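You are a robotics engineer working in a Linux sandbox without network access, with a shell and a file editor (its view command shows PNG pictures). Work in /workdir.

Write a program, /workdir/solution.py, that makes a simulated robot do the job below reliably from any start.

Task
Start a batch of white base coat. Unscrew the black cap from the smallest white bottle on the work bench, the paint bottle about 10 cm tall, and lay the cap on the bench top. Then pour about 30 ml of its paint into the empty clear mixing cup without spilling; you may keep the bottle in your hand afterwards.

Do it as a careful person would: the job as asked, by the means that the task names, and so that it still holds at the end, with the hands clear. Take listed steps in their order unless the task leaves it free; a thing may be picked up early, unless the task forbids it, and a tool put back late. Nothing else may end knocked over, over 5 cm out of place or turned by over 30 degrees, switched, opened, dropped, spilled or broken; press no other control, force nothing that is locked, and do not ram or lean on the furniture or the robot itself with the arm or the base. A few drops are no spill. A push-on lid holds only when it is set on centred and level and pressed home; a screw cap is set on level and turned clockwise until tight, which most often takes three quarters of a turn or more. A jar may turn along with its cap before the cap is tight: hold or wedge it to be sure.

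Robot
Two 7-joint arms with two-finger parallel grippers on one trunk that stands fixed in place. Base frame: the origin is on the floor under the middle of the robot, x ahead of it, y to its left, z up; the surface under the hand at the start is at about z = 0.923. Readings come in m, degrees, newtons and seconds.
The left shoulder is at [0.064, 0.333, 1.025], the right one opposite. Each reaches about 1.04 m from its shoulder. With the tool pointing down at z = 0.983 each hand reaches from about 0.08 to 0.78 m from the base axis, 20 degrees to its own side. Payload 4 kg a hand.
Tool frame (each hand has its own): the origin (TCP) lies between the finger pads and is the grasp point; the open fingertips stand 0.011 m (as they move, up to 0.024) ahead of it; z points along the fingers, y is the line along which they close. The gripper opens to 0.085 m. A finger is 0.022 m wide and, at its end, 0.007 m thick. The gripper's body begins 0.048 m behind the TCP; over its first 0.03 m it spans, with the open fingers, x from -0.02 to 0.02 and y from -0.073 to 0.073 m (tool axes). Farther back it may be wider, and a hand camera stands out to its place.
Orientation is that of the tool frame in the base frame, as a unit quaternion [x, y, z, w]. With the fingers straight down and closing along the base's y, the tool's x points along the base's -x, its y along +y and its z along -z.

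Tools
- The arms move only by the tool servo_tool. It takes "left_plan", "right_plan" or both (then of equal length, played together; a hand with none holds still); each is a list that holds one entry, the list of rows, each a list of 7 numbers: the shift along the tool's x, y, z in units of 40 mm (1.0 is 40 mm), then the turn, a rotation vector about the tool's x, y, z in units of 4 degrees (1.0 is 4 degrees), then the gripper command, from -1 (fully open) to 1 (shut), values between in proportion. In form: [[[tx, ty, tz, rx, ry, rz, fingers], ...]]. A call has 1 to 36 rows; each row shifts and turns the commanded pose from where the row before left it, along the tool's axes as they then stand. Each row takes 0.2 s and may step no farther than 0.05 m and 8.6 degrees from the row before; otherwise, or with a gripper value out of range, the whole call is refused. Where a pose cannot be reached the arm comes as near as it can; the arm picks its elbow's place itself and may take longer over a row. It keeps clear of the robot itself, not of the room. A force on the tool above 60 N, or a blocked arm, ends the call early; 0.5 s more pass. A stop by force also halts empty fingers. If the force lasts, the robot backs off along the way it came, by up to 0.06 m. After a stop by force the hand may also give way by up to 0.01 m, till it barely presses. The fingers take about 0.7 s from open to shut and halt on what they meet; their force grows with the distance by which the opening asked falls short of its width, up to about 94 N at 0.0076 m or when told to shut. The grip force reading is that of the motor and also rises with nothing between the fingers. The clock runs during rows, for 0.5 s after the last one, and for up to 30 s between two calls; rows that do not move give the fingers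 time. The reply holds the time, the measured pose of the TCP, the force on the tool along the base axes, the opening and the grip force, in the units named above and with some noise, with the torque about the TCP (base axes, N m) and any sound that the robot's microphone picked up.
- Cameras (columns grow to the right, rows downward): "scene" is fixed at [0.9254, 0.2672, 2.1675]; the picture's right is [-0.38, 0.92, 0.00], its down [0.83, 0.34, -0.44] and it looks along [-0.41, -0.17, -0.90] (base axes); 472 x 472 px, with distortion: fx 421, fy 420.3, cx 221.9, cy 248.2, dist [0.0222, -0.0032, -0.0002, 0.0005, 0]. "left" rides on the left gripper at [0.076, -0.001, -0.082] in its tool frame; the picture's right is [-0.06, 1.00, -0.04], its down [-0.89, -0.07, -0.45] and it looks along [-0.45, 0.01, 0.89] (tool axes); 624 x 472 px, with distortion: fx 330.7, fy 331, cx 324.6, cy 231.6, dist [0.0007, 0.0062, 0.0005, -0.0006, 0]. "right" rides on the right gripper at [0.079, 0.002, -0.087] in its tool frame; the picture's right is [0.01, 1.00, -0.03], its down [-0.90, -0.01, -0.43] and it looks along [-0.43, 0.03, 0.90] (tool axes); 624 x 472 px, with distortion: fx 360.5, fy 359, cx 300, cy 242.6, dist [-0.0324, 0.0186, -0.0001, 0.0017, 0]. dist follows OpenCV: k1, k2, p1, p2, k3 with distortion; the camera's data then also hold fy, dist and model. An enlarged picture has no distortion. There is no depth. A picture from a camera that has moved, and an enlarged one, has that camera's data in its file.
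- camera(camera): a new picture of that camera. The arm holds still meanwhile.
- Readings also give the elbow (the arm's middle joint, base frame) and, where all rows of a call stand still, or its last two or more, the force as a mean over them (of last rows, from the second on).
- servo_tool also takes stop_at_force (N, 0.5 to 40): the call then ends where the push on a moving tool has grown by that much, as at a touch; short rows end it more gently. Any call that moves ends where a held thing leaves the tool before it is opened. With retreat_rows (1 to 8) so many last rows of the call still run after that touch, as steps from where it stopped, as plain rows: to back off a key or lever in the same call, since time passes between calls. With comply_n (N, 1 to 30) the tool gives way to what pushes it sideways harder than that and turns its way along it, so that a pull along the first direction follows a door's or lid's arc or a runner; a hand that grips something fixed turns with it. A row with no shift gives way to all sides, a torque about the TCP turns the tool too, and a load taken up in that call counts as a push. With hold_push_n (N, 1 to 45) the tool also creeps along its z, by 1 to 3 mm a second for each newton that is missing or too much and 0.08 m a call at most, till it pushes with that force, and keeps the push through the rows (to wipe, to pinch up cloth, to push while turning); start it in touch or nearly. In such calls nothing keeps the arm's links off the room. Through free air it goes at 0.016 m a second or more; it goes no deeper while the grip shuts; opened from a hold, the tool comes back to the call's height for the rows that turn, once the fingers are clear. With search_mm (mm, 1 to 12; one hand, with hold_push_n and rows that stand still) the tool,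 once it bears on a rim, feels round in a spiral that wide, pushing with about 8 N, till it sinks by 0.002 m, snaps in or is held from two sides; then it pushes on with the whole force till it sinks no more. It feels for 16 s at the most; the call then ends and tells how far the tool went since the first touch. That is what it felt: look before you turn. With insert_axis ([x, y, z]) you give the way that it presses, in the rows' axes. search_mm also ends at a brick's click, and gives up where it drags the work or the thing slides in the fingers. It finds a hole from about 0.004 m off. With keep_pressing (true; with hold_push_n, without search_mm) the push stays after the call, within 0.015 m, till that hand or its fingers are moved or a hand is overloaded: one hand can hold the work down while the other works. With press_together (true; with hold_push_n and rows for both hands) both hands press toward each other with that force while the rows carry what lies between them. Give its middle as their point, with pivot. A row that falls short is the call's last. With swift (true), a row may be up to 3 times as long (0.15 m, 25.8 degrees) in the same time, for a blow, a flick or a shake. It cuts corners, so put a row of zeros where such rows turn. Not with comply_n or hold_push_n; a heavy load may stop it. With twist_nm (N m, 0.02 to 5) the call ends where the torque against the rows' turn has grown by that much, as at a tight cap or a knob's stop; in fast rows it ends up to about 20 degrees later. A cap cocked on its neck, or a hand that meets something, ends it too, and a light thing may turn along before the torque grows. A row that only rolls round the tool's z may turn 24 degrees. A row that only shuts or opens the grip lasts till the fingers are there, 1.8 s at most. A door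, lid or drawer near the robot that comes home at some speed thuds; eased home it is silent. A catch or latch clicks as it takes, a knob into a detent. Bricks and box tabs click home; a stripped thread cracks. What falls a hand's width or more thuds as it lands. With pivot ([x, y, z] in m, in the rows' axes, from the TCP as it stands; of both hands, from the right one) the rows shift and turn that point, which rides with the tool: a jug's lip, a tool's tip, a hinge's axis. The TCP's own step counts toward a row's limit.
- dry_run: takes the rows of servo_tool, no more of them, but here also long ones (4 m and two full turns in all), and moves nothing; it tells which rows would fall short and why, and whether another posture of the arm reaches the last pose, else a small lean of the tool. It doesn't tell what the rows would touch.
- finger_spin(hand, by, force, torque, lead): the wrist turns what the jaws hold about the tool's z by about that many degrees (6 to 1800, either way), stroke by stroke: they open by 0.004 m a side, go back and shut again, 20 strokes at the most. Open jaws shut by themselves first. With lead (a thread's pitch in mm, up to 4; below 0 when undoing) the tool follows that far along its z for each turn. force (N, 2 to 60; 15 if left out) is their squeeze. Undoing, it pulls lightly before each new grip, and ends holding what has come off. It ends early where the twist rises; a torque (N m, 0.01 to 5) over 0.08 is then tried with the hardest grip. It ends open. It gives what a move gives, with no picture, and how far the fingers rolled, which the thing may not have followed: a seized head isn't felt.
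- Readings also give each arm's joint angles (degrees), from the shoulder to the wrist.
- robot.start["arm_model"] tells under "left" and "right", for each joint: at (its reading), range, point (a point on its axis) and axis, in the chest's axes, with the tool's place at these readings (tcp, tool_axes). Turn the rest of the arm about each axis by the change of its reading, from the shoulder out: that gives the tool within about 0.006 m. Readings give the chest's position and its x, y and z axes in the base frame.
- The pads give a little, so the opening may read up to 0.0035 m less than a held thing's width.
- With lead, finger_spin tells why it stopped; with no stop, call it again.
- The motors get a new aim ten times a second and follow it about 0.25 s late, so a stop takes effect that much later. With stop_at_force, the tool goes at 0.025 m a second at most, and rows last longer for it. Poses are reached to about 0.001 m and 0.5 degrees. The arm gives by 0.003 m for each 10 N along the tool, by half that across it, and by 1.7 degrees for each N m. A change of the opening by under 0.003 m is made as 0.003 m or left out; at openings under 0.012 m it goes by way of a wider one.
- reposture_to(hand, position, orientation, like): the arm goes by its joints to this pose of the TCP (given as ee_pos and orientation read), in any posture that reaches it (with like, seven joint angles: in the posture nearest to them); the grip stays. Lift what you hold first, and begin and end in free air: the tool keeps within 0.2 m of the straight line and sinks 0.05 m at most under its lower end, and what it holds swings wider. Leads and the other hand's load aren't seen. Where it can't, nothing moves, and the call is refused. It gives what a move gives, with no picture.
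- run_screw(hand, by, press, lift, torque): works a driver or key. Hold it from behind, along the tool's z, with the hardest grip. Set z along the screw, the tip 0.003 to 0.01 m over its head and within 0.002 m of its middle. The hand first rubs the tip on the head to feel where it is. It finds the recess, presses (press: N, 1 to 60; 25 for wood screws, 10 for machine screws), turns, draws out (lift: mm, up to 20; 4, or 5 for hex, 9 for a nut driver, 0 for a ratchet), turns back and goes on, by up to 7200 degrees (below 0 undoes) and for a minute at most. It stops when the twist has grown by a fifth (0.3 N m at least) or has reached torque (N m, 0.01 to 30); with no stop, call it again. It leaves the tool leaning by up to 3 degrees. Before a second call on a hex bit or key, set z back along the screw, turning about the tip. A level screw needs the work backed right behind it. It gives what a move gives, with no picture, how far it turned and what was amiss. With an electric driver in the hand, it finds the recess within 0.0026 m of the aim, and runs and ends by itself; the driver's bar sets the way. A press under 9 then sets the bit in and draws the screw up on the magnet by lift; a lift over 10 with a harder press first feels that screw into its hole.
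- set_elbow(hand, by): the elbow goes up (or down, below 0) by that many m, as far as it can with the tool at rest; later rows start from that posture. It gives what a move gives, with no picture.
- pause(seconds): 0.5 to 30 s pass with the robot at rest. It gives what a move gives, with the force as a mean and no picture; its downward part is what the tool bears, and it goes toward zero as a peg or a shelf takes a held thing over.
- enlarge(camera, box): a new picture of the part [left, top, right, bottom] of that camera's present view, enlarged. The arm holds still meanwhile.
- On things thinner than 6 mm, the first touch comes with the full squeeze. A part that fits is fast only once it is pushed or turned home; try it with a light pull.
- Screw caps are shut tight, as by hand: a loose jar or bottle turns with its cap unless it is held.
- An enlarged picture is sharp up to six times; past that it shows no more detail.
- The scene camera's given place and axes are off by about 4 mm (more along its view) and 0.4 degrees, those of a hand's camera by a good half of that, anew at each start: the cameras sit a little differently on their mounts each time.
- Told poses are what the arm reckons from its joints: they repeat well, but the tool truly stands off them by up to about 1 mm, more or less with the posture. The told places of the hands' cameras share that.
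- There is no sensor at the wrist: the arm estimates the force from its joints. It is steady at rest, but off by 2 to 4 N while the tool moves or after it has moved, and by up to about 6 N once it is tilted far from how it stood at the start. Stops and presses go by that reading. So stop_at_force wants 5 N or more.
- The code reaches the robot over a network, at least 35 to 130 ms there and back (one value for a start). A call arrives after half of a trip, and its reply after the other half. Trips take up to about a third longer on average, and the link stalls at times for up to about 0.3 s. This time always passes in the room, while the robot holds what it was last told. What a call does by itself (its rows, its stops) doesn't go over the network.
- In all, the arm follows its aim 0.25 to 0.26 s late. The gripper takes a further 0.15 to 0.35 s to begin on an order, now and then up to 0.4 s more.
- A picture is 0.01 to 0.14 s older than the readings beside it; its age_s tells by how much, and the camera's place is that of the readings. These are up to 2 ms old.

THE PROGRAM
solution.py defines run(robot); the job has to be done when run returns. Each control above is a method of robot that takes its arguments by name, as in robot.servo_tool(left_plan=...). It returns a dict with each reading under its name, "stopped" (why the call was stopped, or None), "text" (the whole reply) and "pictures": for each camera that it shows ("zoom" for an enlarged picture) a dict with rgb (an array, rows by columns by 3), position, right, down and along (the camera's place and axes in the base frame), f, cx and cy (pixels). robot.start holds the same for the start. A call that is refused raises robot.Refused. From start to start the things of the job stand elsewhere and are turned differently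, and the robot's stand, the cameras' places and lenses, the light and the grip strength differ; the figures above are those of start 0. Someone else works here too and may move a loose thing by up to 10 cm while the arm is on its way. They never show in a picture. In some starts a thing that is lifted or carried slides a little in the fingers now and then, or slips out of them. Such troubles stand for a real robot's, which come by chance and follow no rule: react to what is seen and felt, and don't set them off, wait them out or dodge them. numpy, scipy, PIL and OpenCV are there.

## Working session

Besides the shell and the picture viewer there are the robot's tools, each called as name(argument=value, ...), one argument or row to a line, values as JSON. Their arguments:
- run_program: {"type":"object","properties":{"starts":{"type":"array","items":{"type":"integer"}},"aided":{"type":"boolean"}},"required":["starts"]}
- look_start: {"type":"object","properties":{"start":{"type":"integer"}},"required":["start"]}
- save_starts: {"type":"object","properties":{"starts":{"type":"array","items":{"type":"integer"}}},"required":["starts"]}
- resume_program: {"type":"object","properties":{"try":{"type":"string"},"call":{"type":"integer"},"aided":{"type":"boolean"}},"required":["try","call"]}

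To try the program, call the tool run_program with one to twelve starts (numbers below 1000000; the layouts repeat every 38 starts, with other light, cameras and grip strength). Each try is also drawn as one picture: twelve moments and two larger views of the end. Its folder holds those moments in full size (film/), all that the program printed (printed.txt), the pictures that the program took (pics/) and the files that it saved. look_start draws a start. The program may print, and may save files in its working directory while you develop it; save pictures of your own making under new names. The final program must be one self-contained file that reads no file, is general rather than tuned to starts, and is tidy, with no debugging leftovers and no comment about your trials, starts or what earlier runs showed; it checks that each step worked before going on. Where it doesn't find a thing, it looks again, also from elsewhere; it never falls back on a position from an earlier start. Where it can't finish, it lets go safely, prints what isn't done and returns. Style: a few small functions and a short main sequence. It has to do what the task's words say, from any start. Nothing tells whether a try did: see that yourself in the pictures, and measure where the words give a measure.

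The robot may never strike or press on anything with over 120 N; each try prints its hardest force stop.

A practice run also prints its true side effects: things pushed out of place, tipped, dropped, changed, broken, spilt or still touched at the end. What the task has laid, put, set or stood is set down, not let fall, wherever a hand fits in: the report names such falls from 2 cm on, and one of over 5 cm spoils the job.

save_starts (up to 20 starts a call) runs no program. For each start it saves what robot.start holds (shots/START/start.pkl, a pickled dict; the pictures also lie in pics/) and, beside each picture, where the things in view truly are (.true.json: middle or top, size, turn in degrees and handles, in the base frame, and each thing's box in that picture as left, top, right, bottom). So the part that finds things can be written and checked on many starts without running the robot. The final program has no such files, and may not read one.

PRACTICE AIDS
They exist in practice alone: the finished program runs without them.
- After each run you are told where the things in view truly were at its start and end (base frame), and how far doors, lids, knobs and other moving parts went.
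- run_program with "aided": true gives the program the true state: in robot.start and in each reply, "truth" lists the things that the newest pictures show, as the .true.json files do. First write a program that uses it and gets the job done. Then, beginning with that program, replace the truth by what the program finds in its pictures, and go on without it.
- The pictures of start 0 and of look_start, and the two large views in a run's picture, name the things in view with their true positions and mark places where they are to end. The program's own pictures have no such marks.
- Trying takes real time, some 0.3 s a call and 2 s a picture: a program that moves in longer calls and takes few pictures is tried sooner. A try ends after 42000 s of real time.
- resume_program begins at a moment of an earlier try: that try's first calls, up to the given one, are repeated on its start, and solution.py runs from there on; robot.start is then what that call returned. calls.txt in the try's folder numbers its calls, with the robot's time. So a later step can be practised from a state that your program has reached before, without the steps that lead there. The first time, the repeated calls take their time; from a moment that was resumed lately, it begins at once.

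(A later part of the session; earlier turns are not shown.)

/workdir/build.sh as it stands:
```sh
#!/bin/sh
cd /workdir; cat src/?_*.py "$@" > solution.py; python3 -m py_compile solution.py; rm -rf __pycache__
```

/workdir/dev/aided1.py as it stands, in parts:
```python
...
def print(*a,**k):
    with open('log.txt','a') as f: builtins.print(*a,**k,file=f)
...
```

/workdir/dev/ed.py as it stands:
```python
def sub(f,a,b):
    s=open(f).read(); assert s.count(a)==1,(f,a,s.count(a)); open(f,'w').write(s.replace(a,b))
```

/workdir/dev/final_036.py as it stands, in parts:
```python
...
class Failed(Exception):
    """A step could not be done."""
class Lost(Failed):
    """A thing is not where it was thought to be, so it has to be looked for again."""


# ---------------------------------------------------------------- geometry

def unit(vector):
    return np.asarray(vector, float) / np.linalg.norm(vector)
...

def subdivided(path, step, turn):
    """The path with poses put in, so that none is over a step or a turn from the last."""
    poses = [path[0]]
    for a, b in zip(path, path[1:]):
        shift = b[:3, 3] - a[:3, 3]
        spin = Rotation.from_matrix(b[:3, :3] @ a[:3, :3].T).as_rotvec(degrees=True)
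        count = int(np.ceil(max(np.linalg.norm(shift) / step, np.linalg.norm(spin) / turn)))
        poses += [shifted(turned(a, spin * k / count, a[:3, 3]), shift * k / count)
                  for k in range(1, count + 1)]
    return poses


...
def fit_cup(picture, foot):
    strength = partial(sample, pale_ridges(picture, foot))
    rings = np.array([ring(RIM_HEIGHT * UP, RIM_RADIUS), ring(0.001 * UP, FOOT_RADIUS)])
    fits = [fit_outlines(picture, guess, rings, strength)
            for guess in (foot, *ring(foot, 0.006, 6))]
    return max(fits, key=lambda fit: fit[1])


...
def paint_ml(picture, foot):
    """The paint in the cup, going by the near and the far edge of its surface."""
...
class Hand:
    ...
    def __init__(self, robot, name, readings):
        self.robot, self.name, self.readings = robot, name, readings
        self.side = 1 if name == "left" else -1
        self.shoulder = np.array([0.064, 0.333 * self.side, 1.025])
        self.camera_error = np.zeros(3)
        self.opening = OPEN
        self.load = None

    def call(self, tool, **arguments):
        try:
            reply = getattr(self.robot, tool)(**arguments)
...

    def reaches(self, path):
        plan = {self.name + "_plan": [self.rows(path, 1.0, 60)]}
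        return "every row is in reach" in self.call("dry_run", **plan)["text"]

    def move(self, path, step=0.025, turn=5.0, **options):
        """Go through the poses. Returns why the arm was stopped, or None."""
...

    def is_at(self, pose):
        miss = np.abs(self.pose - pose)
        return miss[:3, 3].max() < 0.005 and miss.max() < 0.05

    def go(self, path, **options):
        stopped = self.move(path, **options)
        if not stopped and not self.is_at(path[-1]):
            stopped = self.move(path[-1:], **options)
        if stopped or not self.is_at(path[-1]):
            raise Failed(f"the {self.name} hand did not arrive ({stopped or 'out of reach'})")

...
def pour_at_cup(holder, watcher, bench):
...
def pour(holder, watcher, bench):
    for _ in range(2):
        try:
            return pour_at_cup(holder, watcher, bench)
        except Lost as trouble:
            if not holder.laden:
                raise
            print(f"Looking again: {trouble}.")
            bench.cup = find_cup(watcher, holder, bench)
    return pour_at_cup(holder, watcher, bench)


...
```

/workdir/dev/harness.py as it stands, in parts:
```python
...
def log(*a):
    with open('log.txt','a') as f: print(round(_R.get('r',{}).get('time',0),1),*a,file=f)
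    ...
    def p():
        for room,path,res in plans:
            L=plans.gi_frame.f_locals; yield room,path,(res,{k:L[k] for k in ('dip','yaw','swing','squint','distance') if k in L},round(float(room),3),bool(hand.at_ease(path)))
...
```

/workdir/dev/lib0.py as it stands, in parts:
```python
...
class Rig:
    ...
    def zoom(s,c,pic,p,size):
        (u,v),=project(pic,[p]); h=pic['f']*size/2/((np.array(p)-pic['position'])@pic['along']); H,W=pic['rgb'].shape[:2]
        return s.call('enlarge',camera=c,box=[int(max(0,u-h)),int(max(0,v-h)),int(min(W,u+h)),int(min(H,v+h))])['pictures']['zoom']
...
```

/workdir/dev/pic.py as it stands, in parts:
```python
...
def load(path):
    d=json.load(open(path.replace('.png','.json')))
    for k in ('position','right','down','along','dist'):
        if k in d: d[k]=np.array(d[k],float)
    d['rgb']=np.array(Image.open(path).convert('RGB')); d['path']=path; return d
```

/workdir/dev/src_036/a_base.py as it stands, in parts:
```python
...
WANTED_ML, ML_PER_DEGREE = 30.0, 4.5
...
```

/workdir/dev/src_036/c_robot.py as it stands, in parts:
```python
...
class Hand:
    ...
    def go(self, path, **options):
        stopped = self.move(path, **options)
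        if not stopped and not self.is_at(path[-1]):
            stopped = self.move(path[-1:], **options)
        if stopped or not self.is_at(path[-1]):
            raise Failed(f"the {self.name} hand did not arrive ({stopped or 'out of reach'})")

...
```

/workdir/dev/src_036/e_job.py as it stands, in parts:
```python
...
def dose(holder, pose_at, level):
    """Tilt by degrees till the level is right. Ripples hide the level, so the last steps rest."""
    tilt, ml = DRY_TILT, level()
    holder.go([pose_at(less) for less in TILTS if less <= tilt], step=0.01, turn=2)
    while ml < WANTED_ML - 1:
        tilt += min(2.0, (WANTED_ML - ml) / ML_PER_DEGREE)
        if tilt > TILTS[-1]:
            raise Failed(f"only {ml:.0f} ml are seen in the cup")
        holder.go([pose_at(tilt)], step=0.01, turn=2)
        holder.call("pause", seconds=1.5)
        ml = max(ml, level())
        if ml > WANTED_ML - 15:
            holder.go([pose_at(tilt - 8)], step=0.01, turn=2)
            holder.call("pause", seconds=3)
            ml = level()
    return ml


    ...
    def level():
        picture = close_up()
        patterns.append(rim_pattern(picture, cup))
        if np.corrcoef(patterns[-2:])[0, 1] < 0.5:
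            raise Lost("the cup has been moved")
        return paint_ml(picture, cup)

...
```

run_program(
  starts=[777839],
  aided=true,
)

```text
start 777839: the program ran to its end; ended at 248 s after 125 calls; force stops 0; side effects: none; picture: runs/040_start777839/film.png
truly, at the start (base frame, m): white paint bottle middle [0.366, -0.123, 0.978], turned -50.0 degrees; work bench top top [0.586, 0.112, 0.93], turned -91.0 degrees; mixing cup middle [0.361, -0.028, 0.971], turned -29.0 degrees; bottle cap middle [0.55, 0.142, 1.089], turned -149.0 degrees; bottle cap middle [0.366, -0.123, 1.022], turned -50.0 degrees; gloss clear bottle middle [0.55, 0.142, 1.013], turned -149.0 degrees; bottle cap middle [0.556, 0.355, 1.126], turned -123.0 degrees; reducer bottle middle [0.556, 0.355, 1.031], turned -123.0 degrees; paper slip middle [0.537, -0.146, 0.933], its own corners [[0.51, -0.135, 0.932], [0.543, -0.175, 0.932], [0.565, -0.158, 0.932], [0.532, -0.117, 0.932]], 100% lying open; cup lid middle [0.537, -0.146, 0.933], turned -91.0 degrees; nitrile glove middle [0.567, -0.304, 0.941]
truly, at the end (base frame, m): white paint bottle middle [0.439, 0.042, 0.978], turned -60.0 degrees; work bench top top [0.586, 0.112, 0.93], turned -91.0 degrees; mixing cup middle [0.361, -0.028, 0.971], turned -29.0 degrees; bottle cap middle [0.55, 0.142, 1.089], turned -149.0 degrees; bottle cap middle [0.3, 0.101, 0.938], turned 58.0 degrees; gloss clear bottle middle [0.55, 0.142, 1.013], turned -149.0 degrees; bottle cap middle [0.556, 0.355, 1.126], turned -123.0 degrees; reducer bottle middle [0.556, 0.355, 1.031], turned -123.0 degrees; bottle cap middle [0.647, 0.393, 1.022], turned -87.0 degrees; paper slip middle [0.537, -0.146,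 0.933], its own corners [[0.51, -0.135, 0.932], [0.543, -0.175, 0.932], [0.565, -0.158, 0.932], [0.532, -0.117, 0.932]], 100% lying open; cup lid middle [0.537, -0.146, 0.933], turned -91.0 degrees; candy paint bottle middle [0.647, 0.393, 0.978], turned -87.0 degrees; sanding pad middle [0.603, 0.47, 0.932], turned 10.0 degrees; cotton swab middle [0.757, 0.27, 0.931], turned -55.0 degrees; nitrile glove middle [0.567, -0.304, 0.941]
Not done: pour the paint; the left hand did not arrive (out of reach).
```

View /workdir/dev/z039.png

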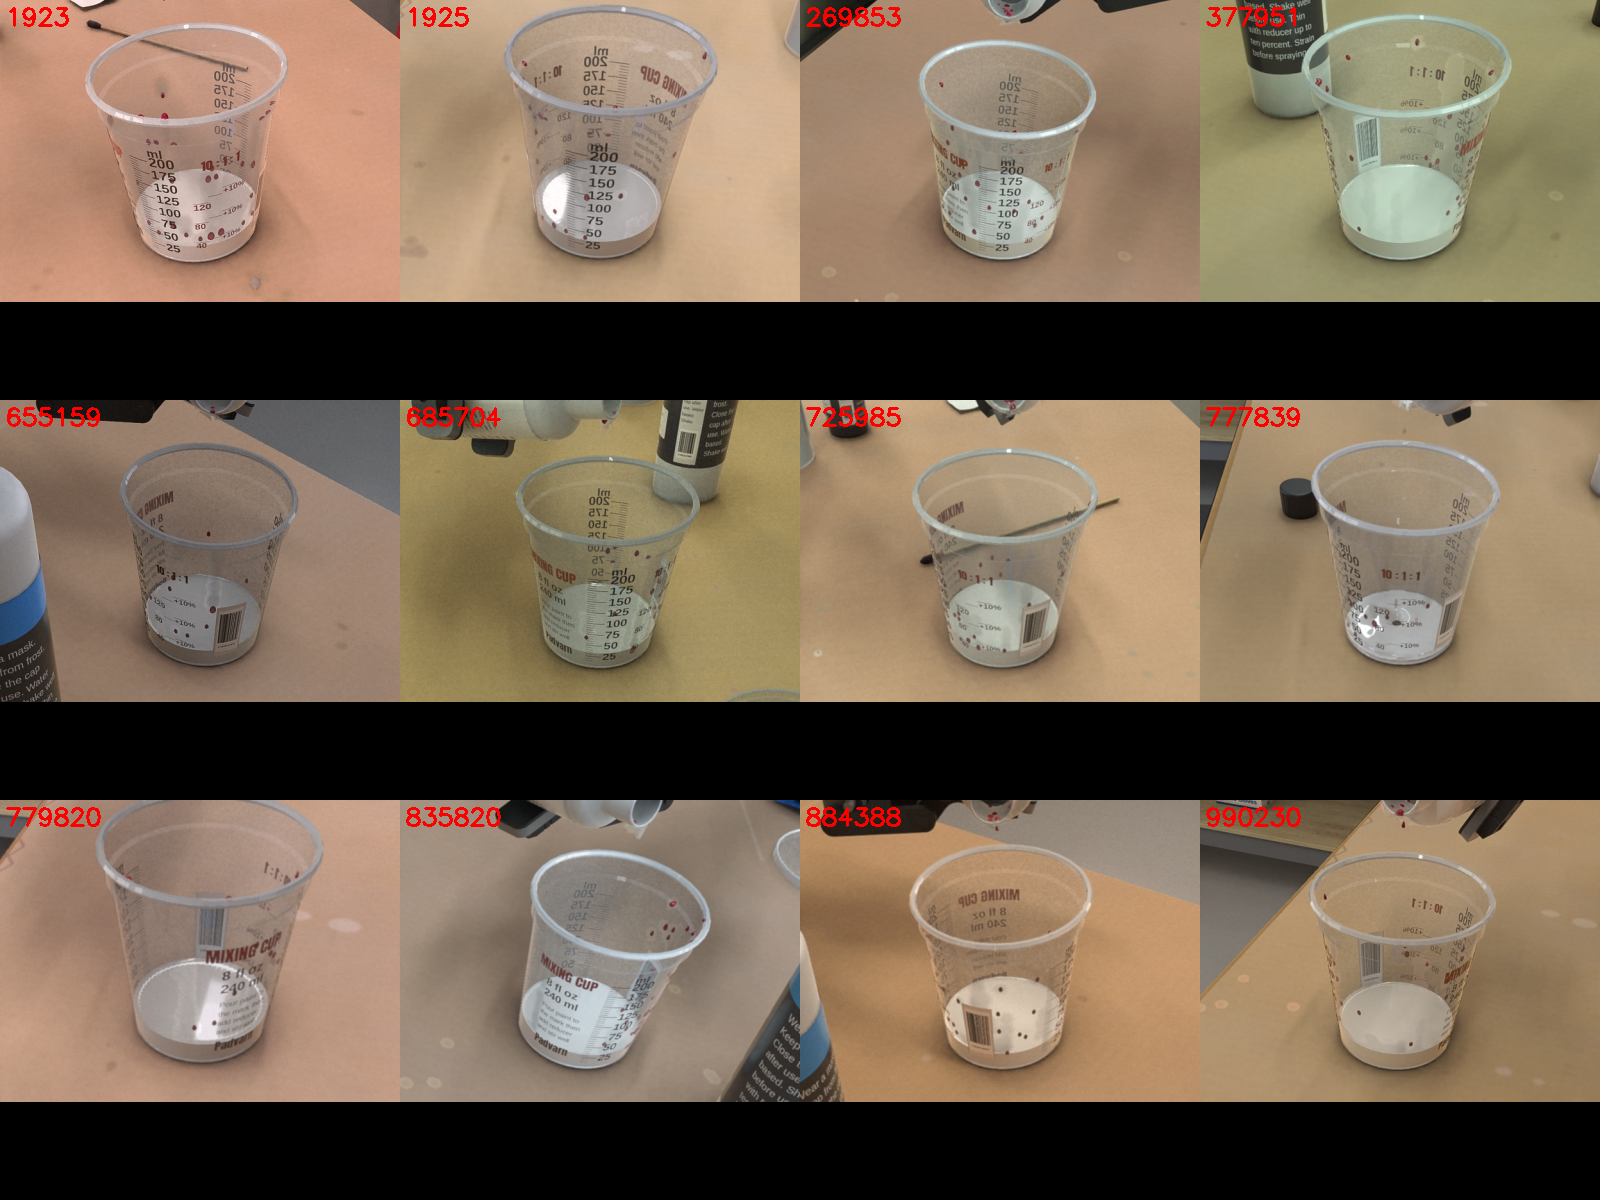

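```bash
cd /workdir && awk '$1>148 && $1<212' runs/040_start777839/log.txt | grep -v truth | cut -c1-190; python3 - <<'E'
import pickle,glob
f=sorted(glob.glob('shots/*/start.pkl'))[0]
s=pickle.load(open(f,'rb'))
print([j['range'] for j in s['arm_model']['left']['joints']] if 'joints' in s['arm_model']['left'] else s['arm_model']['left'].keys())
E
```

```text
149.4     servo_tool right [ 0.481  -0.3295  1.2586] tilt 60.5 gap 0.0476 [27 -6 24 80  4 76 -3] elbow 1.4441 F 0.1 [(-151, 1)] 
152.2     servo_tool left [0.3806 0.2101 1.2384] tilt 0.3 gap 0.0337 [ -32   17   -2  110  110 -113  -49] elbow 1.4281 F 56.5 [(26, 1)] 
152.2 choose ways_to_pour left [{'yaw': 40, 'swing': -30}, 0.035, True]
152.2 choose ways_to_watch right [{'yaw': 40, 'squint': 0, 'distance': 0.31}, 0.066, True]
156.7     servo_tool right [ 0.3463 -0.2267  1.019 ] tilt 26.0 gap 0.0476 [ 93 -60  88 128  -4  46  88] elbow 1.237 F 0.0 [(245, 1)] 
160.5     servo_tool left [ 0.3648 -0.0222  1.2371] tilt 0.2 gap 0.0337 [ -8  11 -18 120  87 -81 -50] elbow 1.4391 F 55.8 [(26, 1)] 
160.5 fit_cup (array([ 0.3618, -0.0279,  0.9283]), 0.8166666666666667)
160.5 paint_ml 0.0
169.0     servo_tool left [0.3971 0.0309 1.0763] tilt 63.8 gap 0.0326 [  2   1 -22 113 141 -43 -66] elbow 1.4459 F 37.5 [(13, 64)] 
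170.2     servo_tool left [0.3971 0.0319 1.0511] tilt 67.6 gap 0.0326 [  4   2 -23 116 145 -37 -68] elbow 1.4451 F 37.6 [(11, 68)] 
171.2     servo_tool left [0.3983 0.0327 1.0492] tilt 70.6 gap 0.0326 [  6   2 -24 116 150 -35 -74] elbow 1.445 F 37.7 [(10, 71)] 
173.2 paint_ml 0.0
174.1     servo_tool left [0.3991 0.0336 1.0469] tilt 71.6 gap 0.0326 [  7   2 -24 115 153 -35 -76] elbow 1.4449 F 37.6 [(9, 72)] 
176.1 paint_ml 0.0
177.2     servo_tool left [0.3981 0.0339 1.0449] tilt 74.1 gap 0.0326 [  8   2 -24 115 158 -34 -81] elbow 1.445 F 37.1 [(8, 75)] 
179.2 paint_ml 0.0
180.1     servo_tool left [0.3987 0.0336 1.0439] tilt 76.2 gap 0.0326 [ 10   2 -25 115 163 -33 -85] elbow 1.4451 F 37.8 [(7, 77)] 
182.1 paint_ml 0.0
183.0     servo_tool left [0.399  0.0342 1.0443] tilt 77.8 gap 0.0326 [ 11   2 -25 114 167 -34 -89] elbow 1.445 F 37.5 [(7, 78)] 
185.0 paint_ml 0.0
186.1     servo_tool left [0.3987 0.0345 1.0448] tilt 80.1 gap 0.0326 [ 12   2 -26 114 172 -33 -94] elbow 1.445 F 37.0 [(5, 81)] 
188.1 paint_ml 0.0
189.0     servo_tool left [0.3993 0.0337 1.0441] tilt 81.9 gap 0.0326 [ 14   2 -26 114 176 -33 -98] elbow 1.4451 F 37.4 [(5, 82)] 
191.1 paint_ml 6.511147867615955
192.2     servo_tool left [0.399  0.035  1.0445] tilt 82.3 gap 0.0326 [ 37   1  -2 115 176 -33 -97] elbow 1.4461 F 37.1 [(4, 83)] 
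194.2 paint_ml 9.662945785973402
195.3     servo_tool left [0.3991 0.0346 1.0443] tilt 82.7 gap 0.0326 [ 37   1  -2 114 176 -34 -98] elbow 1.445 F 36.9 [(5, 83)] 
196.3     servo_tool left [0.4003 0.0349 1.044 ] tilt 82.7 gap 0.0326 [ 37   1  -2 114 176 -34 -98] elbow 1.445 F 37.3 [(5, 83)] 
204.0     servo_tool left [ 0.3783 -0.0008  1.2072] tilt 19.3 gap 0.0326 [ 39   6  36 113 101 -81 -54] elbow 1.4428 F 37.1 [(25, 20)] 
206.6     servo_tool left [ 0.3667 -0.0202  1.2369] tilt 0.0 gap 0.0326 [ 36  11  34 121  84 -92 -50] elbow 1.4372 F 37.1 [(26, 1)] 
208.1     servo_tool right [ 0.3464 -0.2267  1.0194] tilt 26.3 gap 0.0853 [ 93 -60  88 128  -4  46  88] elbow 1.239 F 0.0 [(244, 1)] 
211.1     servo_tool right [ 0.3411 -0.2888  1.2501] tilt 26.3 gap 0.0853 [ 81 -46  67  96 -18  82  73] elbow 1.318 F 0.0 [(13, 1)] 
dict_keys(['at', 'range', 'point', 'axis', 'slides', 'tcp', 'tool_axes'])
```

```bash
cd /workdir && python3 - <<'E'
import pickle,glob,re,numpy as np
f=sorted(glob.glob('shots/*/start.pkl'))[0]
s=pickle.load(open(f,'rb'))
for k in ('left','right'): print(k,np.round(s['arm_model'][k]['range']).tolist())
rows=[]
for f in sorted(glob.glob('runs/0[234]*/log.txt')):
    if int(f[5:8])<27: continue
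    L=open(f).read().split('\n'); ch=None; best=None
    for l in L:
        if 'choose ways_to_pour' in l: ch=l.split('ways_to_pour ')[1]; best=None
        m=re.search(r'servo_tool (\w+) \[(.*?)\] tilt ([\d.]+) gap [\d.]+ \[(.*?)\]',l)
        if m and ch and m[1]==ch.split()[0]:
            t=float(m[3])
            if best is None or t>best[0]: best=(t,[int(x) for x in m[4].split()],np.round([float(x) for x in m[2].split()],2).tolist())
    if best and best[0]>70: rows.append((abs(best[1][4]),f[5:-8],ch.replace("'",""),best))
for r in sorted(rows,reverse=True): print(*r[1:])
E
cat dev/kin.py
```

```text
left [[-175.0, 175.0], [-126.0, 126.0], [-175.0, 175.0], [2.0, 145.0], [-175.0, 175.0], [-117.0, 117.0], [-175.0, 175.0]]
right [[-175.0, 175.0], [-126.0, 126.0], [-175.0, 175.0], [2.0, 145.0], [-175.0, 175.0], [-117.0, 117.0], [-175.0, 175.0]]
040_start777839 left [{yaw: 40, swing: -30}, 0.035, True] (82.7, [37, 1, -2, 114, 176, -34, -98], [0.4, 0.03, 1.04])
028_start1043 left [{yaw: 40, swing: 30}, 0.028, True] (87.6, [9, 23, -28, 88, 162, -83, -150], [0.32, 0.04, 1.05])
034_start3 right [{yaw: 20, swing: -15}, 0.035, True] (88.3, [87, 37, 52, 70, 160, -72, -127], [0.4, 0.14, 1.03])
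027_start23 left [{yaw: 60, swing: -30}, 0.043, True] (89.3, [18, 37, 19, 64, 158, -53, -70], [0.76, 0.2, 1.04])
028_start1033 left [{yaw: 60, swing: -30}, 0.034, True] (90.6, [24, 36, 22, 69, 157, -49, -68], [0.74, 0.17, 1.03])
028_start1031 left [{yaw: 60, swing: -30}, 0.042, True] (90.4, [24, 31, 22, 76, 157, -46, -67], [0.71, 0.18, 1.03])
034_start29 right [{yaw: 20, swing: -30}, 0.037, True] (85.7, [76, 30, 69, 96, 156, -44, -107], [0.58, -0.13, 1.03])
033_start29 right [{yaw: 20, swing: -30}, 0.042, True] (87.9, [76, 32, 71, 95, 156, -46, -108], [0.58, -0.13, 1.03])
028_start1050 right [{yaw: 50, swing: -30}, 0.019, True] (91.2, [30, 39, 33, 64, 156, -53, -80], [0.76, -0.18, 1.04])
028_start1037 left [{yaw: 60, swing: -30}, 0.03, True] (91.9, [26, 37, 26, 66, 156, -51, -69], [0.75, 0.16, 1.04])
027_start24 right [{yaw: 50, swing: -30}, 0.022, True] (90.5, [29, 39, 32, 63, 156, -53, -80], [0.76, -0.18, 1.04])
028_start1029 right [{yaw: 20, swing: -30}, 0.03, True] (91.0, [103, 37, 68, 85, 155, -52, -108], [0.42, 0.14, 1.03])
028_start1039 left [{yaw: 20, swing: -30}, 0.038, True] (92.3, [56, 44, 62, 71, 154, -58, -112], [0.69, 0.16, 1.03])
028_start1041 right [{yaw: 20, swing: -50}, 0.03, True] (90.6, [56, 45, 44, 72, 150, -24, -91], [0.76, 0.04, 1.03])
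027_start22 left [{yaw: 40, swing: 30}, 0.041, True] (90.6, [-129, -30, -98, 104, 142, -103, -104], [0.33, 0.22, 1.03])
028_start1045 right [{yaw: 60, swing: -70}, 0.031, True] (87.3, [-12, 58, -50, 72, 141, -35, 5], [0.69, 0.06, 1.03])
027_start21 right [{yaw: 20, swing: -30}, 0.041, True] (90.4, [-57, -38, -81, 108, 141, -51, -88], [0.35, 0.01, 1.03])
027_start20 left [{yaw: 20, swing: -30}, 0.028, True] (88.8, [-92, -37, -83, 105, 141, -52, -89], [0.51, 0.2, 1.04])
028_start1027 left [{yaw: 40, swing: -70}, 0.031, True] (87.2, [-1, 60, -36, 56, 134, -19, -8], [0.87, -0.03, 1.04])
027_start25 left [{yaw: 40, swing: -30}, 0.041, True] (91.0, [-78, -34, -64, 122, 128, -54, -45], [0.43, 0.2, 1.03])
028_start1035 left [{yaw: 40, swing: -30}, 0.043, True] (88.3, [-58, -40, -56, 122, 123, -66, -38], [0.34, 0.07, 1.04])
028_start1047 right [{yaw: 20, swing: -50}, 0.025, True] (89.7, [-53, -31, -80, 129, 89, -28, -17], [0.38, 0.02, 1.03])
034_start26 left [{yaw: 20, swing: -70}, 0.032, True] (90.3, [27, 52, 6, 64, 54, -11, 34], [0.87, -0.08, 1.04])
import numpy as np, pickle
from scipy.spatial.transform import Rotation as Rot
S=pickle.load(open('/workdir/shots/0/start.pkl','rb'))
CH=np.array(S['chest position'])
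def fk(hand,q,full=False):
    m=S['arm_model'][hand]; T=np.eye(4); T[:3,3]=CH; P=[];A=[]
    for a,p,d in zip(np.array(m['axis']),np.array(m['point']),np.radians(np.array(q)-m['at'])):
        a=a/np.linalg.norm(a)
        P.append(T[:3,:3]@p+T[:3,3]); A.append(T[:3,:3]@a)
        E=np.eye(4); E[:3,:3]=Rot.from_rotvec(a*d).as_matrix(); E[:3,3]=p-E[:3,:3]@p; T=T@E
    M=np.eye(4); M[:3,:3]=np.array(m['tool_axes']).T; M[:3,3]=m['tcp']
    return (T@M,np.array(P),np.array(A)) if full else T@M
def ik(hand,G,q,it=200):
    q=np.array(q,float); rg=np.array(S['arm_model'][hand]['range'])
    for i in range(it):
        T,P,A=fk(hand,q,True)
        e=np.r_[G[:3,3]-T[:3,3],0.3*Rot.from_matrix(G[:3,:3]@T[:3,:3].T).as_rotvec()]
        if np.linalg.norm(e)<2e-4: break
        J=np.r_[np.cross(A,T[:3,3]-P).T,0.3*A.T]
        dq=J.T@np.linalg.solve(J@J.T+1e-4*np.eye(6),e); dq*=min(1,0.2/np.abs(dq).max())
        q=np.clip(q+np.degrees(dq),rg[:,0],rg[:,1])
    return q,np.linalg.norm(e),P[3]
def frame(p,z,x):
    z=np.array(z,float);z/=np.linalg.norm(z);y=np.cross(z,x);y/=np.linalg.norm(y)
    T=np.eye(4);T[:3,:3]=np.c_[np.cross(y,z),y,z];T[:3,3]=p;return T
if __name__=='__main__':
    np.set_printoptions(precision=2,suppress=True,linewidth=150)
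    rng=np.random.default_rng(0)
    for h in ('left','right'): print(h,fk(h,[0]*7,True)[1:],fk(h,[0]*7))
    for hand,s in (('left',1),('right',-1)):
      for az in (90,70,50):
        G=frame([0.38,0,1.10],[np.cos(np.radians(az)),-s*np.sin(np.radians(az)),0],[0,0,1])
        sol=[]
        for k in range(40):
            rg=np.array(S['arm_model'][hand]['range'])
            q,e,el=ik(hand,G,rng.uniform(rg[:,0],rg[:,1]))
            if e<1e-3: sol.append((-el[2],q,el))
        sol.sort(key=lambda t:t[0]); print(hand,az,len(sol))
        for t in sol[:4]: print('  ',t[1].round(),t[2])
```

```bash
cd /workdir && ls src && cat dev/ed.py && python3 - <<'E'
exec(open('dev/ed.py').read())
import glob
def anysub(old,new):
    fs=[f for f in sorted(glob.glob('src/?_*.py')) if old in open(f).read()]
    assert len(fs)==1,(old,fs)
    s=open(fs[0]).read(); assert s.count(old)==1; open(fs[0],'w').write(s.replace(old,new))
anysub('''so it has to be looked for again."""
''','''so it has to be looked for again."""


class Stuck(Failed):
    """An arm did not get to a pose, so it has to go another way."""
''')
anysub('''def subdivided(path, step, turn):''','''def apart(a, b):
    """How far apart two poses are. A turn counts as its arc at a radius of 0.1."""
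    miss = np.abs(a - b)
    return max(miss[:3, 3].max(), 0.1 * miss[:3, :3].max())


def subdivided(path, step, turn):''')
anysub('''        self.load = None

    def call(''','''        self.load = None
        self.dead_ends = []

    def call(''')
anysub('''    def reaches(self, path):
''','''    def reaches(self, path):
        if any(apart(pose, dead_end) < 0.025
               for dead_end in self.dead_ends for pose in subdivided(path, 0.02, 6)):
            return False
''')
anysub('''    def is_at(self, pose):
        miss = np.abs(self.pose - pose)
        return miss[:3, 3].max() < 0.005 and miss.max() < 0.05
''','''    def is_at(self, pose):
        return apart(self.pose, pose) < 0.005
''')
anysub('''            raise Failed(f"the {self.name} hand did not arrive''','''            self.dead_ends.append(path[-1])
            raise Stuck(f"the {self.name} hand did not arrive''')
anysub('''    for _ in range(2):
        try:
            return pour_at_cup(holder, watcher, bench)
''','''    for _ in range(3):
        try:
            return pour_at_cup(holder, watcher, bench)
        except Stuck as trouble:
            print(f"Trying another way: {trouble}.")
''')
E
./build.sh dev/harness.py; python3 - <<'E'
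import cv2,glob,numpy as np,json
ims=[]
for d in ('039_start269853','039_start835820','039_start990230'):
    fs=sorted(f for f in glob.glob('runs/%s/pics/*.png'%d) if 'zoom' not in f)
    for f in fs[-3:-1]:
        im=cv2.imread(f); cv2.putText(im,f.split('start')[1],(5,25),0,0.7,(0,0,255),2); ims.append(cv2.resize(im,(480,363)))
cv2.imwrite('dev/m039.png',np.vstack([np.hstack(ims[0::2]),np.hstack(ims[1::2])]))
import importlib.util
sp=importlib.util.spec_from_file_location('s','dev/final_036.py'); s=importlib.util.module_from_spec(sp); sp.loader.exec_module(s)
def load(f):
    j=json.load(open(f[:-4]+'.json')); p={k:(np.array(v) if isinstance(v,list) else v) for k,v in j.items()}; p['rgb']=cv2.imread(f)[...,::-1]; return p
for d,c in (('039_start725985',[.673,.092,.916]),('036_start1936',[.3,-.078,.911]),('039_start990230',[.831,-.138,.919]),('039_start884388',[.78,-.119,.912])):
    z=sorted(glob.glob('runs/%s/pics/*zoom.png'%d)); P=[load(f) for f in z]
    cup,sh=s.fit_cup(P[0],np.array(c)); n=[int(f.split('/')[-1][:3]) for f in z]
    print(d,cup.round(4),round(sh,2),[round(float(s.paint_ml(p,cup)),1) for p in P])
E
```

```text
a_base.py
b_vision.py
c_robot.py
d_plan.py
e_job.py
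def sub(f,a,b):
    s=open(f).read(); assert s.count(a)==1,(f,a,s.count(a)); open(f,'w').write(s.replace(a,b))
039_start725985 [0.6736 0.0923 0.9183] 0.89 [0.1, 0.1, 0.0, 0.1, 0.1, 0.0, 0.1, 0.1, 0.1, 8.7, 12.7, 18.8, 22.6, 24.3, 24.9, 32.5, 34.0]
036_start1936 [ 0.3011 -0.076   0.9106] 0.93 [0.0, 0.0, 0.0, 0.0, 0.0, 0.0, 6.2, 9.9, 16.5, 21.7, 24.7, 25.3, 27.2, 27.7, 31.7, 32.7]
039_start990230 [ 0.8304 -0.139   0.9171] 0.82 [0.0, 0.0, 0.0, 0.0, 0.0, 0.0, 0.0, 0.0, 5.7, 11.0, 16.0, 20.6, 26.5, 31.6]
039_start884388 [ 0.7792 -0.1156  0.9135] 0.92 [0.3, 0.1, 0.3, 0.3, 0.3, 0.3, 0.1, 0.3, 0.4, 9.7, 13.0, 16.2, 21.5, 20.4, 25.8, 27.2, 27.8, 28.3, 28.7, 29.5, 30.1]
```

View /workdir/dev/m039.png

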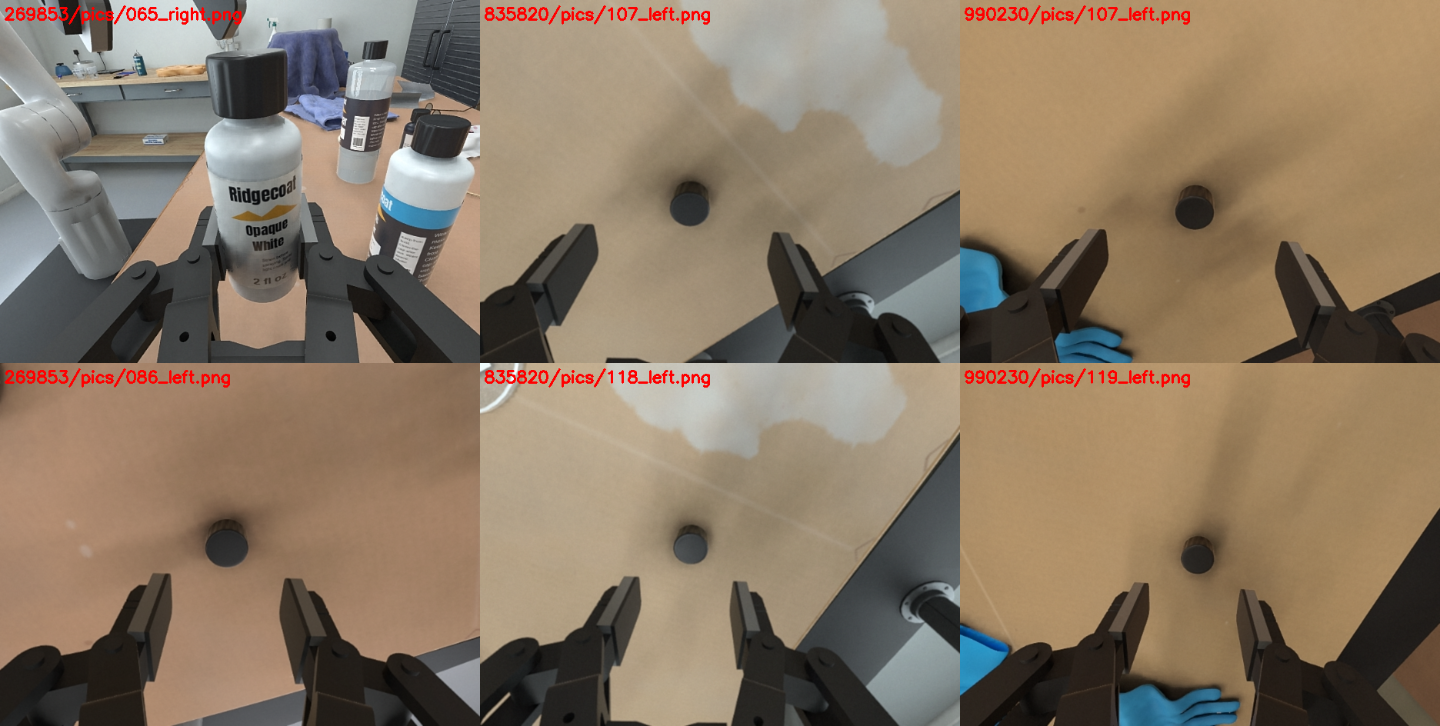

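run_program(
  starts=[777839],
  aided=true,
)

```text
start 777839: the program ran to its end; ended at 264 s after 146 calls; force stops 0; side effects: none; picture: runs/041_start777839/film.png
truly, at the start (base frame, m): white paint bottle middle [0.366, -0.123, 0.978], turned -50.0 degrees; work bench top top [0.586, 0.112, 0.93], turned -91.0 degrees; mixing cup middle [0.361, -0.028, 0.971], turned -29.0 degrees; bottle cap middle [0.55, 0.142, 1.089], turned -149.0 degrees; bottle cap middle [0.366, -0.123, 1.022], turned -50.0 degrees; gloss clear bottle middle [0.55, 0.142, 1.013], turned -149.0 degrees; bottle cap middle [0.556, 0.355, 1.126], turned -123.0 degrees; reducer bottle middle [0.556, 0.355, 1.031], turned -123.0 degrees; paper slip middle [0.537, -0.146, 0.933], its own corners [[0.51, -0.135, 0.932], [0.543, -0.175, 0.932], [0.565, -0.158, 0.932], [0.532, -0.117, 0.932]], 100% lying open; cup lid middle [0.537, -0.146, 0.933], turned -91.0 degrees; nitrile glove middle [0.567, -0.304, 0.941]
truly, at the end (base frame, m): white paint bottle middle [0.303, 0.024, 1.259], turned -94.0 degrees; work bench top top [0.586, 0.112, 0.93], turned -91.0 degrees; mixing cup middle [0.298, 0.015, 0.971], turned -29.0 degrees; paper slip middle [0.537, -0.146, 0.933], its own corners [[0.51, -0.135, 0.932], [0.543, -0.175, 0.932], [0.565, -0.158, 0.932], [0.532, -0.117, 0.932]], 100% lying open; cup lid middle [0.537, -0.146, 0.933], turned -91.0 degrees; nitrile glove middle [0.567, -0.304, 0.941]; bottle cap middle [0.3, 0.101, 0.938], turned 63.0 degrees; bottle cap middle [0.55, 0.142, 1.089], turned -149.0 degrees; gloss clear bottle middle [0.55, 0.142, 1.013], turned -149.0 degrees; bottle cap middle [0.556, 0.355, 1.126], turned -123.0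 degrees
Looking again: the cup is no longer where it was seen.
Done: the cap lies on the bench and the cup holds 34 ml.
```

```bash
cd /workdir && awk '$1>190' runs/041_start777839/log.txt | grep -v truth | sed 's/  */ /g' | cut -c1-170; python3 - <<'E'
import cv2,glob,numpy as np,json,re
import importlib.util
sp=importlib.util.spec_from_file_location('s','dev/final_036.py'); s=importlib.util.module_from_spec(sp); sp.loader.exec_module(s)
for f in sorted(glob.glob('runs/0[234]*/log.txt')):
    if int(f[5:8])<27: continue
    L=open(f).read().split('\n'); out=[];t=None;tr=''
    for l in L:
        m=re.search(r'servo_tool (\w+) \[(.*?)\] tilt ([\d.]+)',l)
        if m: t=float(m[3])
        if 'paint_ml' in l and float(l.split()[-1])>1: out.append('%.1f:%.1f'%(t,float(l.split()[-1])))
    if out: print(f[5:-8],' '.join(out))
E
```

```text
190.5 servo_tool right [ 0.4787 -0.3302 1.2605] tilt 60.0 gap 0.0853 [15 -6 13 80 2 76 -2] elbow 1.444 F 0.1 [(54, 1)] 
191.9 servo_tool left [0.5001 0.2898 1.2348] tilt 0.0 gap 0.0326 [-32 3 6 129 82 -82 -48] elbow 1.4449 F 49.3 [(24, 1)] 
191.9 choose ways_to_pour left [{'yaw': 40, 'swing': -30}, 0.029, True]
191.9 choose ways_to_watch right [{'yaw': 40, 'squint': 0, 'distance': 0.31}, 0.065, True]
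197.5 servo_tool right [ 0.3185 -0.1838 1.0181] tilt 25.9 gap 0.0853 [104 -39 110 129 -32 57 124] elbow 1.3558 F 0.1 [(242, 1)] 
202.7 servo_tool left [0.299 0.021 1.2357] tilt 0.0 gap 0.0326 [-12 4 -12 127 93 -92 -48] elbow 1.444 F 36.5 [(21, 2)] 
202.7 fit_cup (array([0.298 , 0.0147, 0.9289]), 0.7777777777777778)
202.7 paint_ml 0.0
210.8 servo_tool left [0.3365 0.071 1.0773] tilt 63.8 gap 0.0326 [ -8 -9 -23 121 134 -53 -54] elbow 1.44 F 37.1 [(12, 65)] 
212.0 servo_tool left [0.3369 0.0732 1.0514] tilt 67.8 gap 0.0326 [ -7 -8 -25 124 136 -46 -53] elbow 1.441 F 37.2 [(11, 69)] 
213.0 servo_tool left [0.338 0.0727 1.0499] tilt 70.1 gap 0.0326 [ -7 -8 -27 124 139 -44 -57] elbow 1.4399 F 37.2 [(10, 71)] 
215.0 paint_ml 0.0
215.9 servo_tool left [0.3383 0.0737 1.0475] tilt 71.9 gap 0.0326 [ -7 -9 -28 124 140 -43 -59] elbow 1.44 F 37.6 [(9, 73)] 
217.9 paint_ml 0.0
218.9 servo_tool left [0.3385 0.0737 1.0461] tilt 73.8 gap 0.0326 [ -7 -9 -30 124 143 -42 -60] elbow 1.44 F 36.7 [(9, 75)] 
221.0 paint_ml 0.0
222.0 servo_tool left [0.3377 0.0741 1.0439] tilt 76.3 gap 0.0326 [-10 -10 -34 124 146 -41 -64] elbow 1.4378 F 37.9 [(7, 78)] 
224.1 paint_ml 0.14047773445794945
224.9 servo_tool left [0.3388 0.0741 1.0449] tilt 77.8 gap 0.0326 [-10 -10 -36 123 148 -40 -66] elbow 1.438 F 37.1 [(7, 79)] 
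227.0 paint_ml 0.0
228.0 servo_tool left [0.3391 0.0753 1.0451] tilt 80.0 gap 0.0326 [-11 -11 -38 123 150 -40 -68] elbow 1.4369 F 36.9 [(6, 81)] 
230.1 paint_ml 1.409009541122778
231.1 servo_tool left [0.3382 0.0748 1.0444] tilt 82.1 gap 0.0326 [-12 -12 -40 122 154 -39 -71] elbow 1.4362 F 37.0 [(6, 83)] 
233.2 paint_ml 9.087517768758415
234.2 servo_tool left [0.3383 0.0743 1.0458] tilt 84.0 gap 0.0326 [-13 -12 -43 122 157 -39 -75] elbow 1.4361 F 36.2 [(4, 85)] 
236.3 paint_ml 13.41251303203813
237.3 servo_tool left [0.339 0.0743 1.0447] tilt 86.0 gap 0.0326 [-14 -12 -45 122 159 -38 -76] elbow 1.435 F 36.9 [(4, 87)] 
239.4 paint_ml 18.658143917143285
241.1 servo_tool left [0.3394 0.0747 1.045 ] tilt 78.2 gap 0.0323 [-10 -10 -36 123 148 -40 -66] elbow 1.4379 F 36.0 [(6, 84)] 
244.6 paint_ml 23.373190883880447
246.2 servo_tool left [0.3381 0.0746 1.0449] tilt 87.3 gap 0.0323 [-15 -13 -47 122 161 -38 -79] elbow 1.434 F 35.5 [(2, 93)] 
248.3 paint_ml 32.0500748153834
249.7 servo_tool left [0.3386 0.0746 1.0447] tilt 79.6 gap 0.0323 [-10 -11 -37 123 150 -40 -68] elbow 1.4368 F 35.4 [(5, 85)] 
253.3 paint_ml 33.70934906748242
261.1 servo_tool left [0.3141 0.0398 1.2101] tilt 17.3 gap 0.0323 [-13 0 -11 120 105 -87 -51] elbow 1.4461 F 35.8 [(20, 23)] 
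263.5 servo_tool left [0.3023 0.022 1.2384] tilt 0.3 gap 0.0323 [-12 4 -12 127 93 -92 -49] elbow 1.4441 F 35.9 [(21, 6)] 
027_start20 80.0:3.1 82.3:8.0 83.9:11.2 86.1:15.9 78.0:22.2 87.7:25.7 79.8:26.2 88.8:27.8 80.5:28.6 88.8:29.5 80.7:30.1
027_start21 81.6:5.1 84.0:9.7 86.3:14.8 88.1:18.3 79.7:23.8 89.5:26.0 81.7:26.9 89.8:28.0 82.1:28.7 90.4:29.5 82.4:30.1
027_start22 82.2:6.3 84.0:10.7 85.8:14.5 88.0:17.8 80.2:24.4 89.1:26.2 81.3:26.8 90.0:27.7 81.8:28.1 90.6:29.2 82.3:29.3
027_start23 82.2:8.3 84.1:11.2 86.0:15.8 77.8:21.0 87.8:25.0 80.1:25.9 89.3:28.6 80.5:29.2
027_start24 82.4:4.5 84.1:8.2 86.0:13.0 87.9:18.0 80.0:23.4 89.8:26.2 81.1:26.5 90.3:27.8 82.4:28.9 90.5:29.2 82.2:29.9
027_start25 84.2:8.3 86.0:13.3 88.0:17.5 80.1:22.4 89.6:24.4 82.0:25.6 90.3:26.8 83.1:27.5 91.0:28.4 83.3:29.0
028_start1027 80.3:5.8 81.9:10.2 84.1:15.7 76.3:21.3 85.6:20.6 78.2:25.3 87.1:27.1 79.3:27.8 87.2:28.7 79.5:29.0
028_start1029 83.8:8.8 85.9:13.0 88.1:18.5 79.9:22.9 89.5:25.8 81.9:26.8 90.0:26.9 82.5:27.7 90.5:28.1 82.9:28.9 91.0:28.9 83.0:29.8
028_start1031 82.0:2.5 84.0:9.7 85.9:13.3 88.2:20.4 80.0:24.3 89.6:26.8 81.2:27.4 89.9:27.4 81.9:28.1 90.4:28.4 82.3:28.9 90.3:29.0 82.7:29.3
028_start1033 81.9:3.0 83.7:9.1 86.1:15.6 78.4:19.4 87.6:18.2 80.2:22.6 89.6:25.9 81.3:27.2 90.2:28.3 82.5:28.6 90.6:29.2 82.4:29.8
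028_start1035 80.1:4.5 82.4:11.4 83.9:13.6 86.0:20.7 78.1:24.1 87.2:26.1 79.6:26.9 87.6:27.7 80.6:28.4 88.3:29.5 80.4:29.9
028_start1037 83.9:3.3 86.2:12.4 88.3:18.5 80.0:21.6 89.9:21.6 81.8:25.2 91.3:26.4 83.0:27.8 91.0:28.0 83.5:28.4 91.9:29.0 83.5:29.5
028_start1039 0.2:11.8 69.7:11.8 72.0:12.0 74.3:11.8 75.8:11.8 77.9:12.0 80.2:11.8 82.1:12.0 83.8:8.8 86.0:11.5 88.2:15.9 80.1:20.7 89.8:19.2 81.9:24.3 91.3:26.8 83.3:28.0 91.7:28.0 83.7:28.6 92.3:29.0 83.8:29.9
028_start1041 83.8:7.4 86.1:13.1 88.3:19.2 79.7:23.4 89.6:25.8 81.4:26.6 90.2:27.8 82.3:28.4 90.6:29.0 82.5:29.6
028_start1043 82.1:8.7 83.9:12.3 86.0:19.2 78.0:23.1 87.6:28.9 79.8:29.6
028_start1045 80.1:5.5 82.0:11.7 84.0:16.2 76.5:20.7 85.7:19.4 78.1:24.6 87.3:30.1 79.2:31.0
028_start1047 84.1:9.5 86.0:13.1 88.5:20.6 79.7:25.3 89.4:27.1 80.7:27.5 89.6:28.3 81.8:28.7 89.7:29.2 81.9:29.6
028_start1050 83.8:6.7 85.9:12.0 88.1:17.0 80.1:21.7 89.6:20.9 81.5:26.3 90.7:27.4 82.7:27.5 91.2:28.6 83.6:29.0
033_start29 80.1:1.8 81.8:10.5 84.3:14.4 86.0:19.0 78.2:24.7 86.9:25.8 79.2:26.8 87.9:28.7 80.0:29.5
034_start26 84.0:8.8 0.3:15.6 70.0:15.6 62.1:15.7 71.6:15.7 64.3:15.7 74.1:15.7 65.9:15.9 75.8:15.3 68.3:15.6 77.8:15.3 70.4:15.6 79.8:15.6 72.3:15.7 82.0:11.5 74.1:15.6 83.8:13.0 76.0:17.0 85.9:14.9 77.9:21.2 87.9:18.9 80.4:24.6 89.1:26.5 81.0:27.1 90.0:29.0 81.7:28.9 90.3:29.5 82.0:30.2
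034_start28 82.1:6.5 84.0:12.8
034_start29 77.9:3.4 80.4:9.4 0.0:16.0 69.9:16.2 62.1:15.9 72.1:15.9 63.8:16.0 74.1:15.9 66.1:16.2 76.1:16.2 67.8:15.9 78.1:16.2 70.0:16.2 80.0:11.5 72.0:16.9 81.9:14.1 73.9:20.1 83.8:18.8 76.2:23.8 85.5:26.9 77.4:27.8 85.7:28.1 77.9:29.0
034_start3 82.4:9.7 0.0:15.9 69.9:15.7 61.9:16.0 72.0:15.9 63.8:15.9 74.1:16.0 66.1:15.7 76.1:16.0 68.0:15.9 78.3:15.4 70.1:15.9 79.8:15.9 72.0:15.9 81.9:12.4 74.0:16.9 83.9:14.7 76.0:20.0 85.8:18.4 78.1:24.0 87.3:26.2 79.2:26.9 88.3:28.6 80.0:28.9 88.3:30.4 80.1:31.4
040_start777839 81.9:6.5 82.3:9.7
041_start777839 80.0:1.4 82.1:9.1 84.0:13.4 86.0:18.7 78.2:23.4 87.3:32.1 79.6:33.7
```

```bash
cd /workdir && python3 - <<'E'
import glob,re
n=0
for f in sorted(glob.glob('runs/*/log.txt')):
    L=open(f).read().split('\n'); hold=None; prev=None; ev=[]; has=False
    for l in L:
        if 'choose ways_to_pour' in l: hold=l.split('ways_to_pour ')[1].split()[0]
        m=re.search(r'^([\d.]+) +servo_tool (\w+) \[(.*?)\] tilt ([\d.]+) gap ([\d.]+).*F ([\d.]+) \[\((-?\d+), (\d+)\)\]',l)
        if m and m[2]==hold and float(m[5])<0.04:
            has=True; d=int(m[8])-float(m[4])
            if prev and abs(d-prev[0])>1.8: ev.append('t%s tool%.0f->%.0f off%.1f->%.1f gap%s->%s'%(m[1],prev[1],float(m[4]),prev[0],d,prev[2],m[5]))
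            prev=(d,float(m[4]),m[5])
    n+=has
    if ev: print(f[5:-8],ev)
print(n)
E
```

```text
022_start116 ['t191.6 tool0->64 off2.8->-1.9 gap0.0331->0.0331', 't267.5 tool21->0 off-2.3->4.7 gap0.0331->0.0328']
022_start57 ['t258.0 tool17->0 off2.8->5.9 gap0.032->0.032']
034_start28 ['t304.0 tool0->0 off1.9->3.7 gap0.0319->0.0319', 't315.1 tool0->0 off3.7->7.0 gap0.0319->0.0331', 't384.2 tool0->0 off5.7->7.8 gap0.0331->0.0346']
041_start777839 ['t241.1 tool86->78 off1.0->5.8 gap0.0326->0.0323']
24
```

```bash
cd /workdir && python3 - <<'E'
exec(open('dev/ed.py').read())
sub('src/e_job.py','''    """Tilt by degrees till the level is right. Ripples hide the level, so the last steps rest."""
''','''    """Tilt by degrees. The second half goes in dashes, with rests for the surface to calm."""
''')
sub('src/e_job.py','''        holder.go([pose_at(tilt)], step=0.01, turn=2)
        holder.call("pause", seconds=1.5)
        ml = max(ml, level())
        if ml > WANTED_ML - 15:
            holder.go([pose_at(tilt - 8)], step=0.01, turn=2)
''','''        holder.go([pose_at(tilt)], step=0.01, turn=3)
        if ml < WANTED_ML / 2:
            holder.call("pause", seconds=1.5)
            ml = max(ml, level())
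        if ml >= WANTED_ML / 2:
            holder.go([pose_at(tilt - 11)], step=0.01, turn=3)
''')
E
./build.sh dev/harness.py
cat > dev/doses.py <<'E'
import glob,re,sys
for f in sorted(glob.glob('/workdir/runs/%s_*/log.txt'%sys.argv[1])):
    out=[];t=None
    for l in open(f):
        m=re.search(r'servo_tool (\w+) \[(.*?)\] tilt ([\d.]+) gap [\d.]+ \[(.*?)\]',l)
        if m: pt,t=t,float(m[3]); j=m[4].split()[4]
        if 'choose ways_to_pour' in l: out.append(l.split('ways_to_pour ')[1].strip().replace("'",""))
        if 'paint_ml' in l and float(l.split()[-1])>1: out.append('%.1f:%.1f'%(max(t,pt),float(l.split()[-1])))
    print(f.split('start')[1][:-8],' '.join(out))
E
```

```text
(no output)
```

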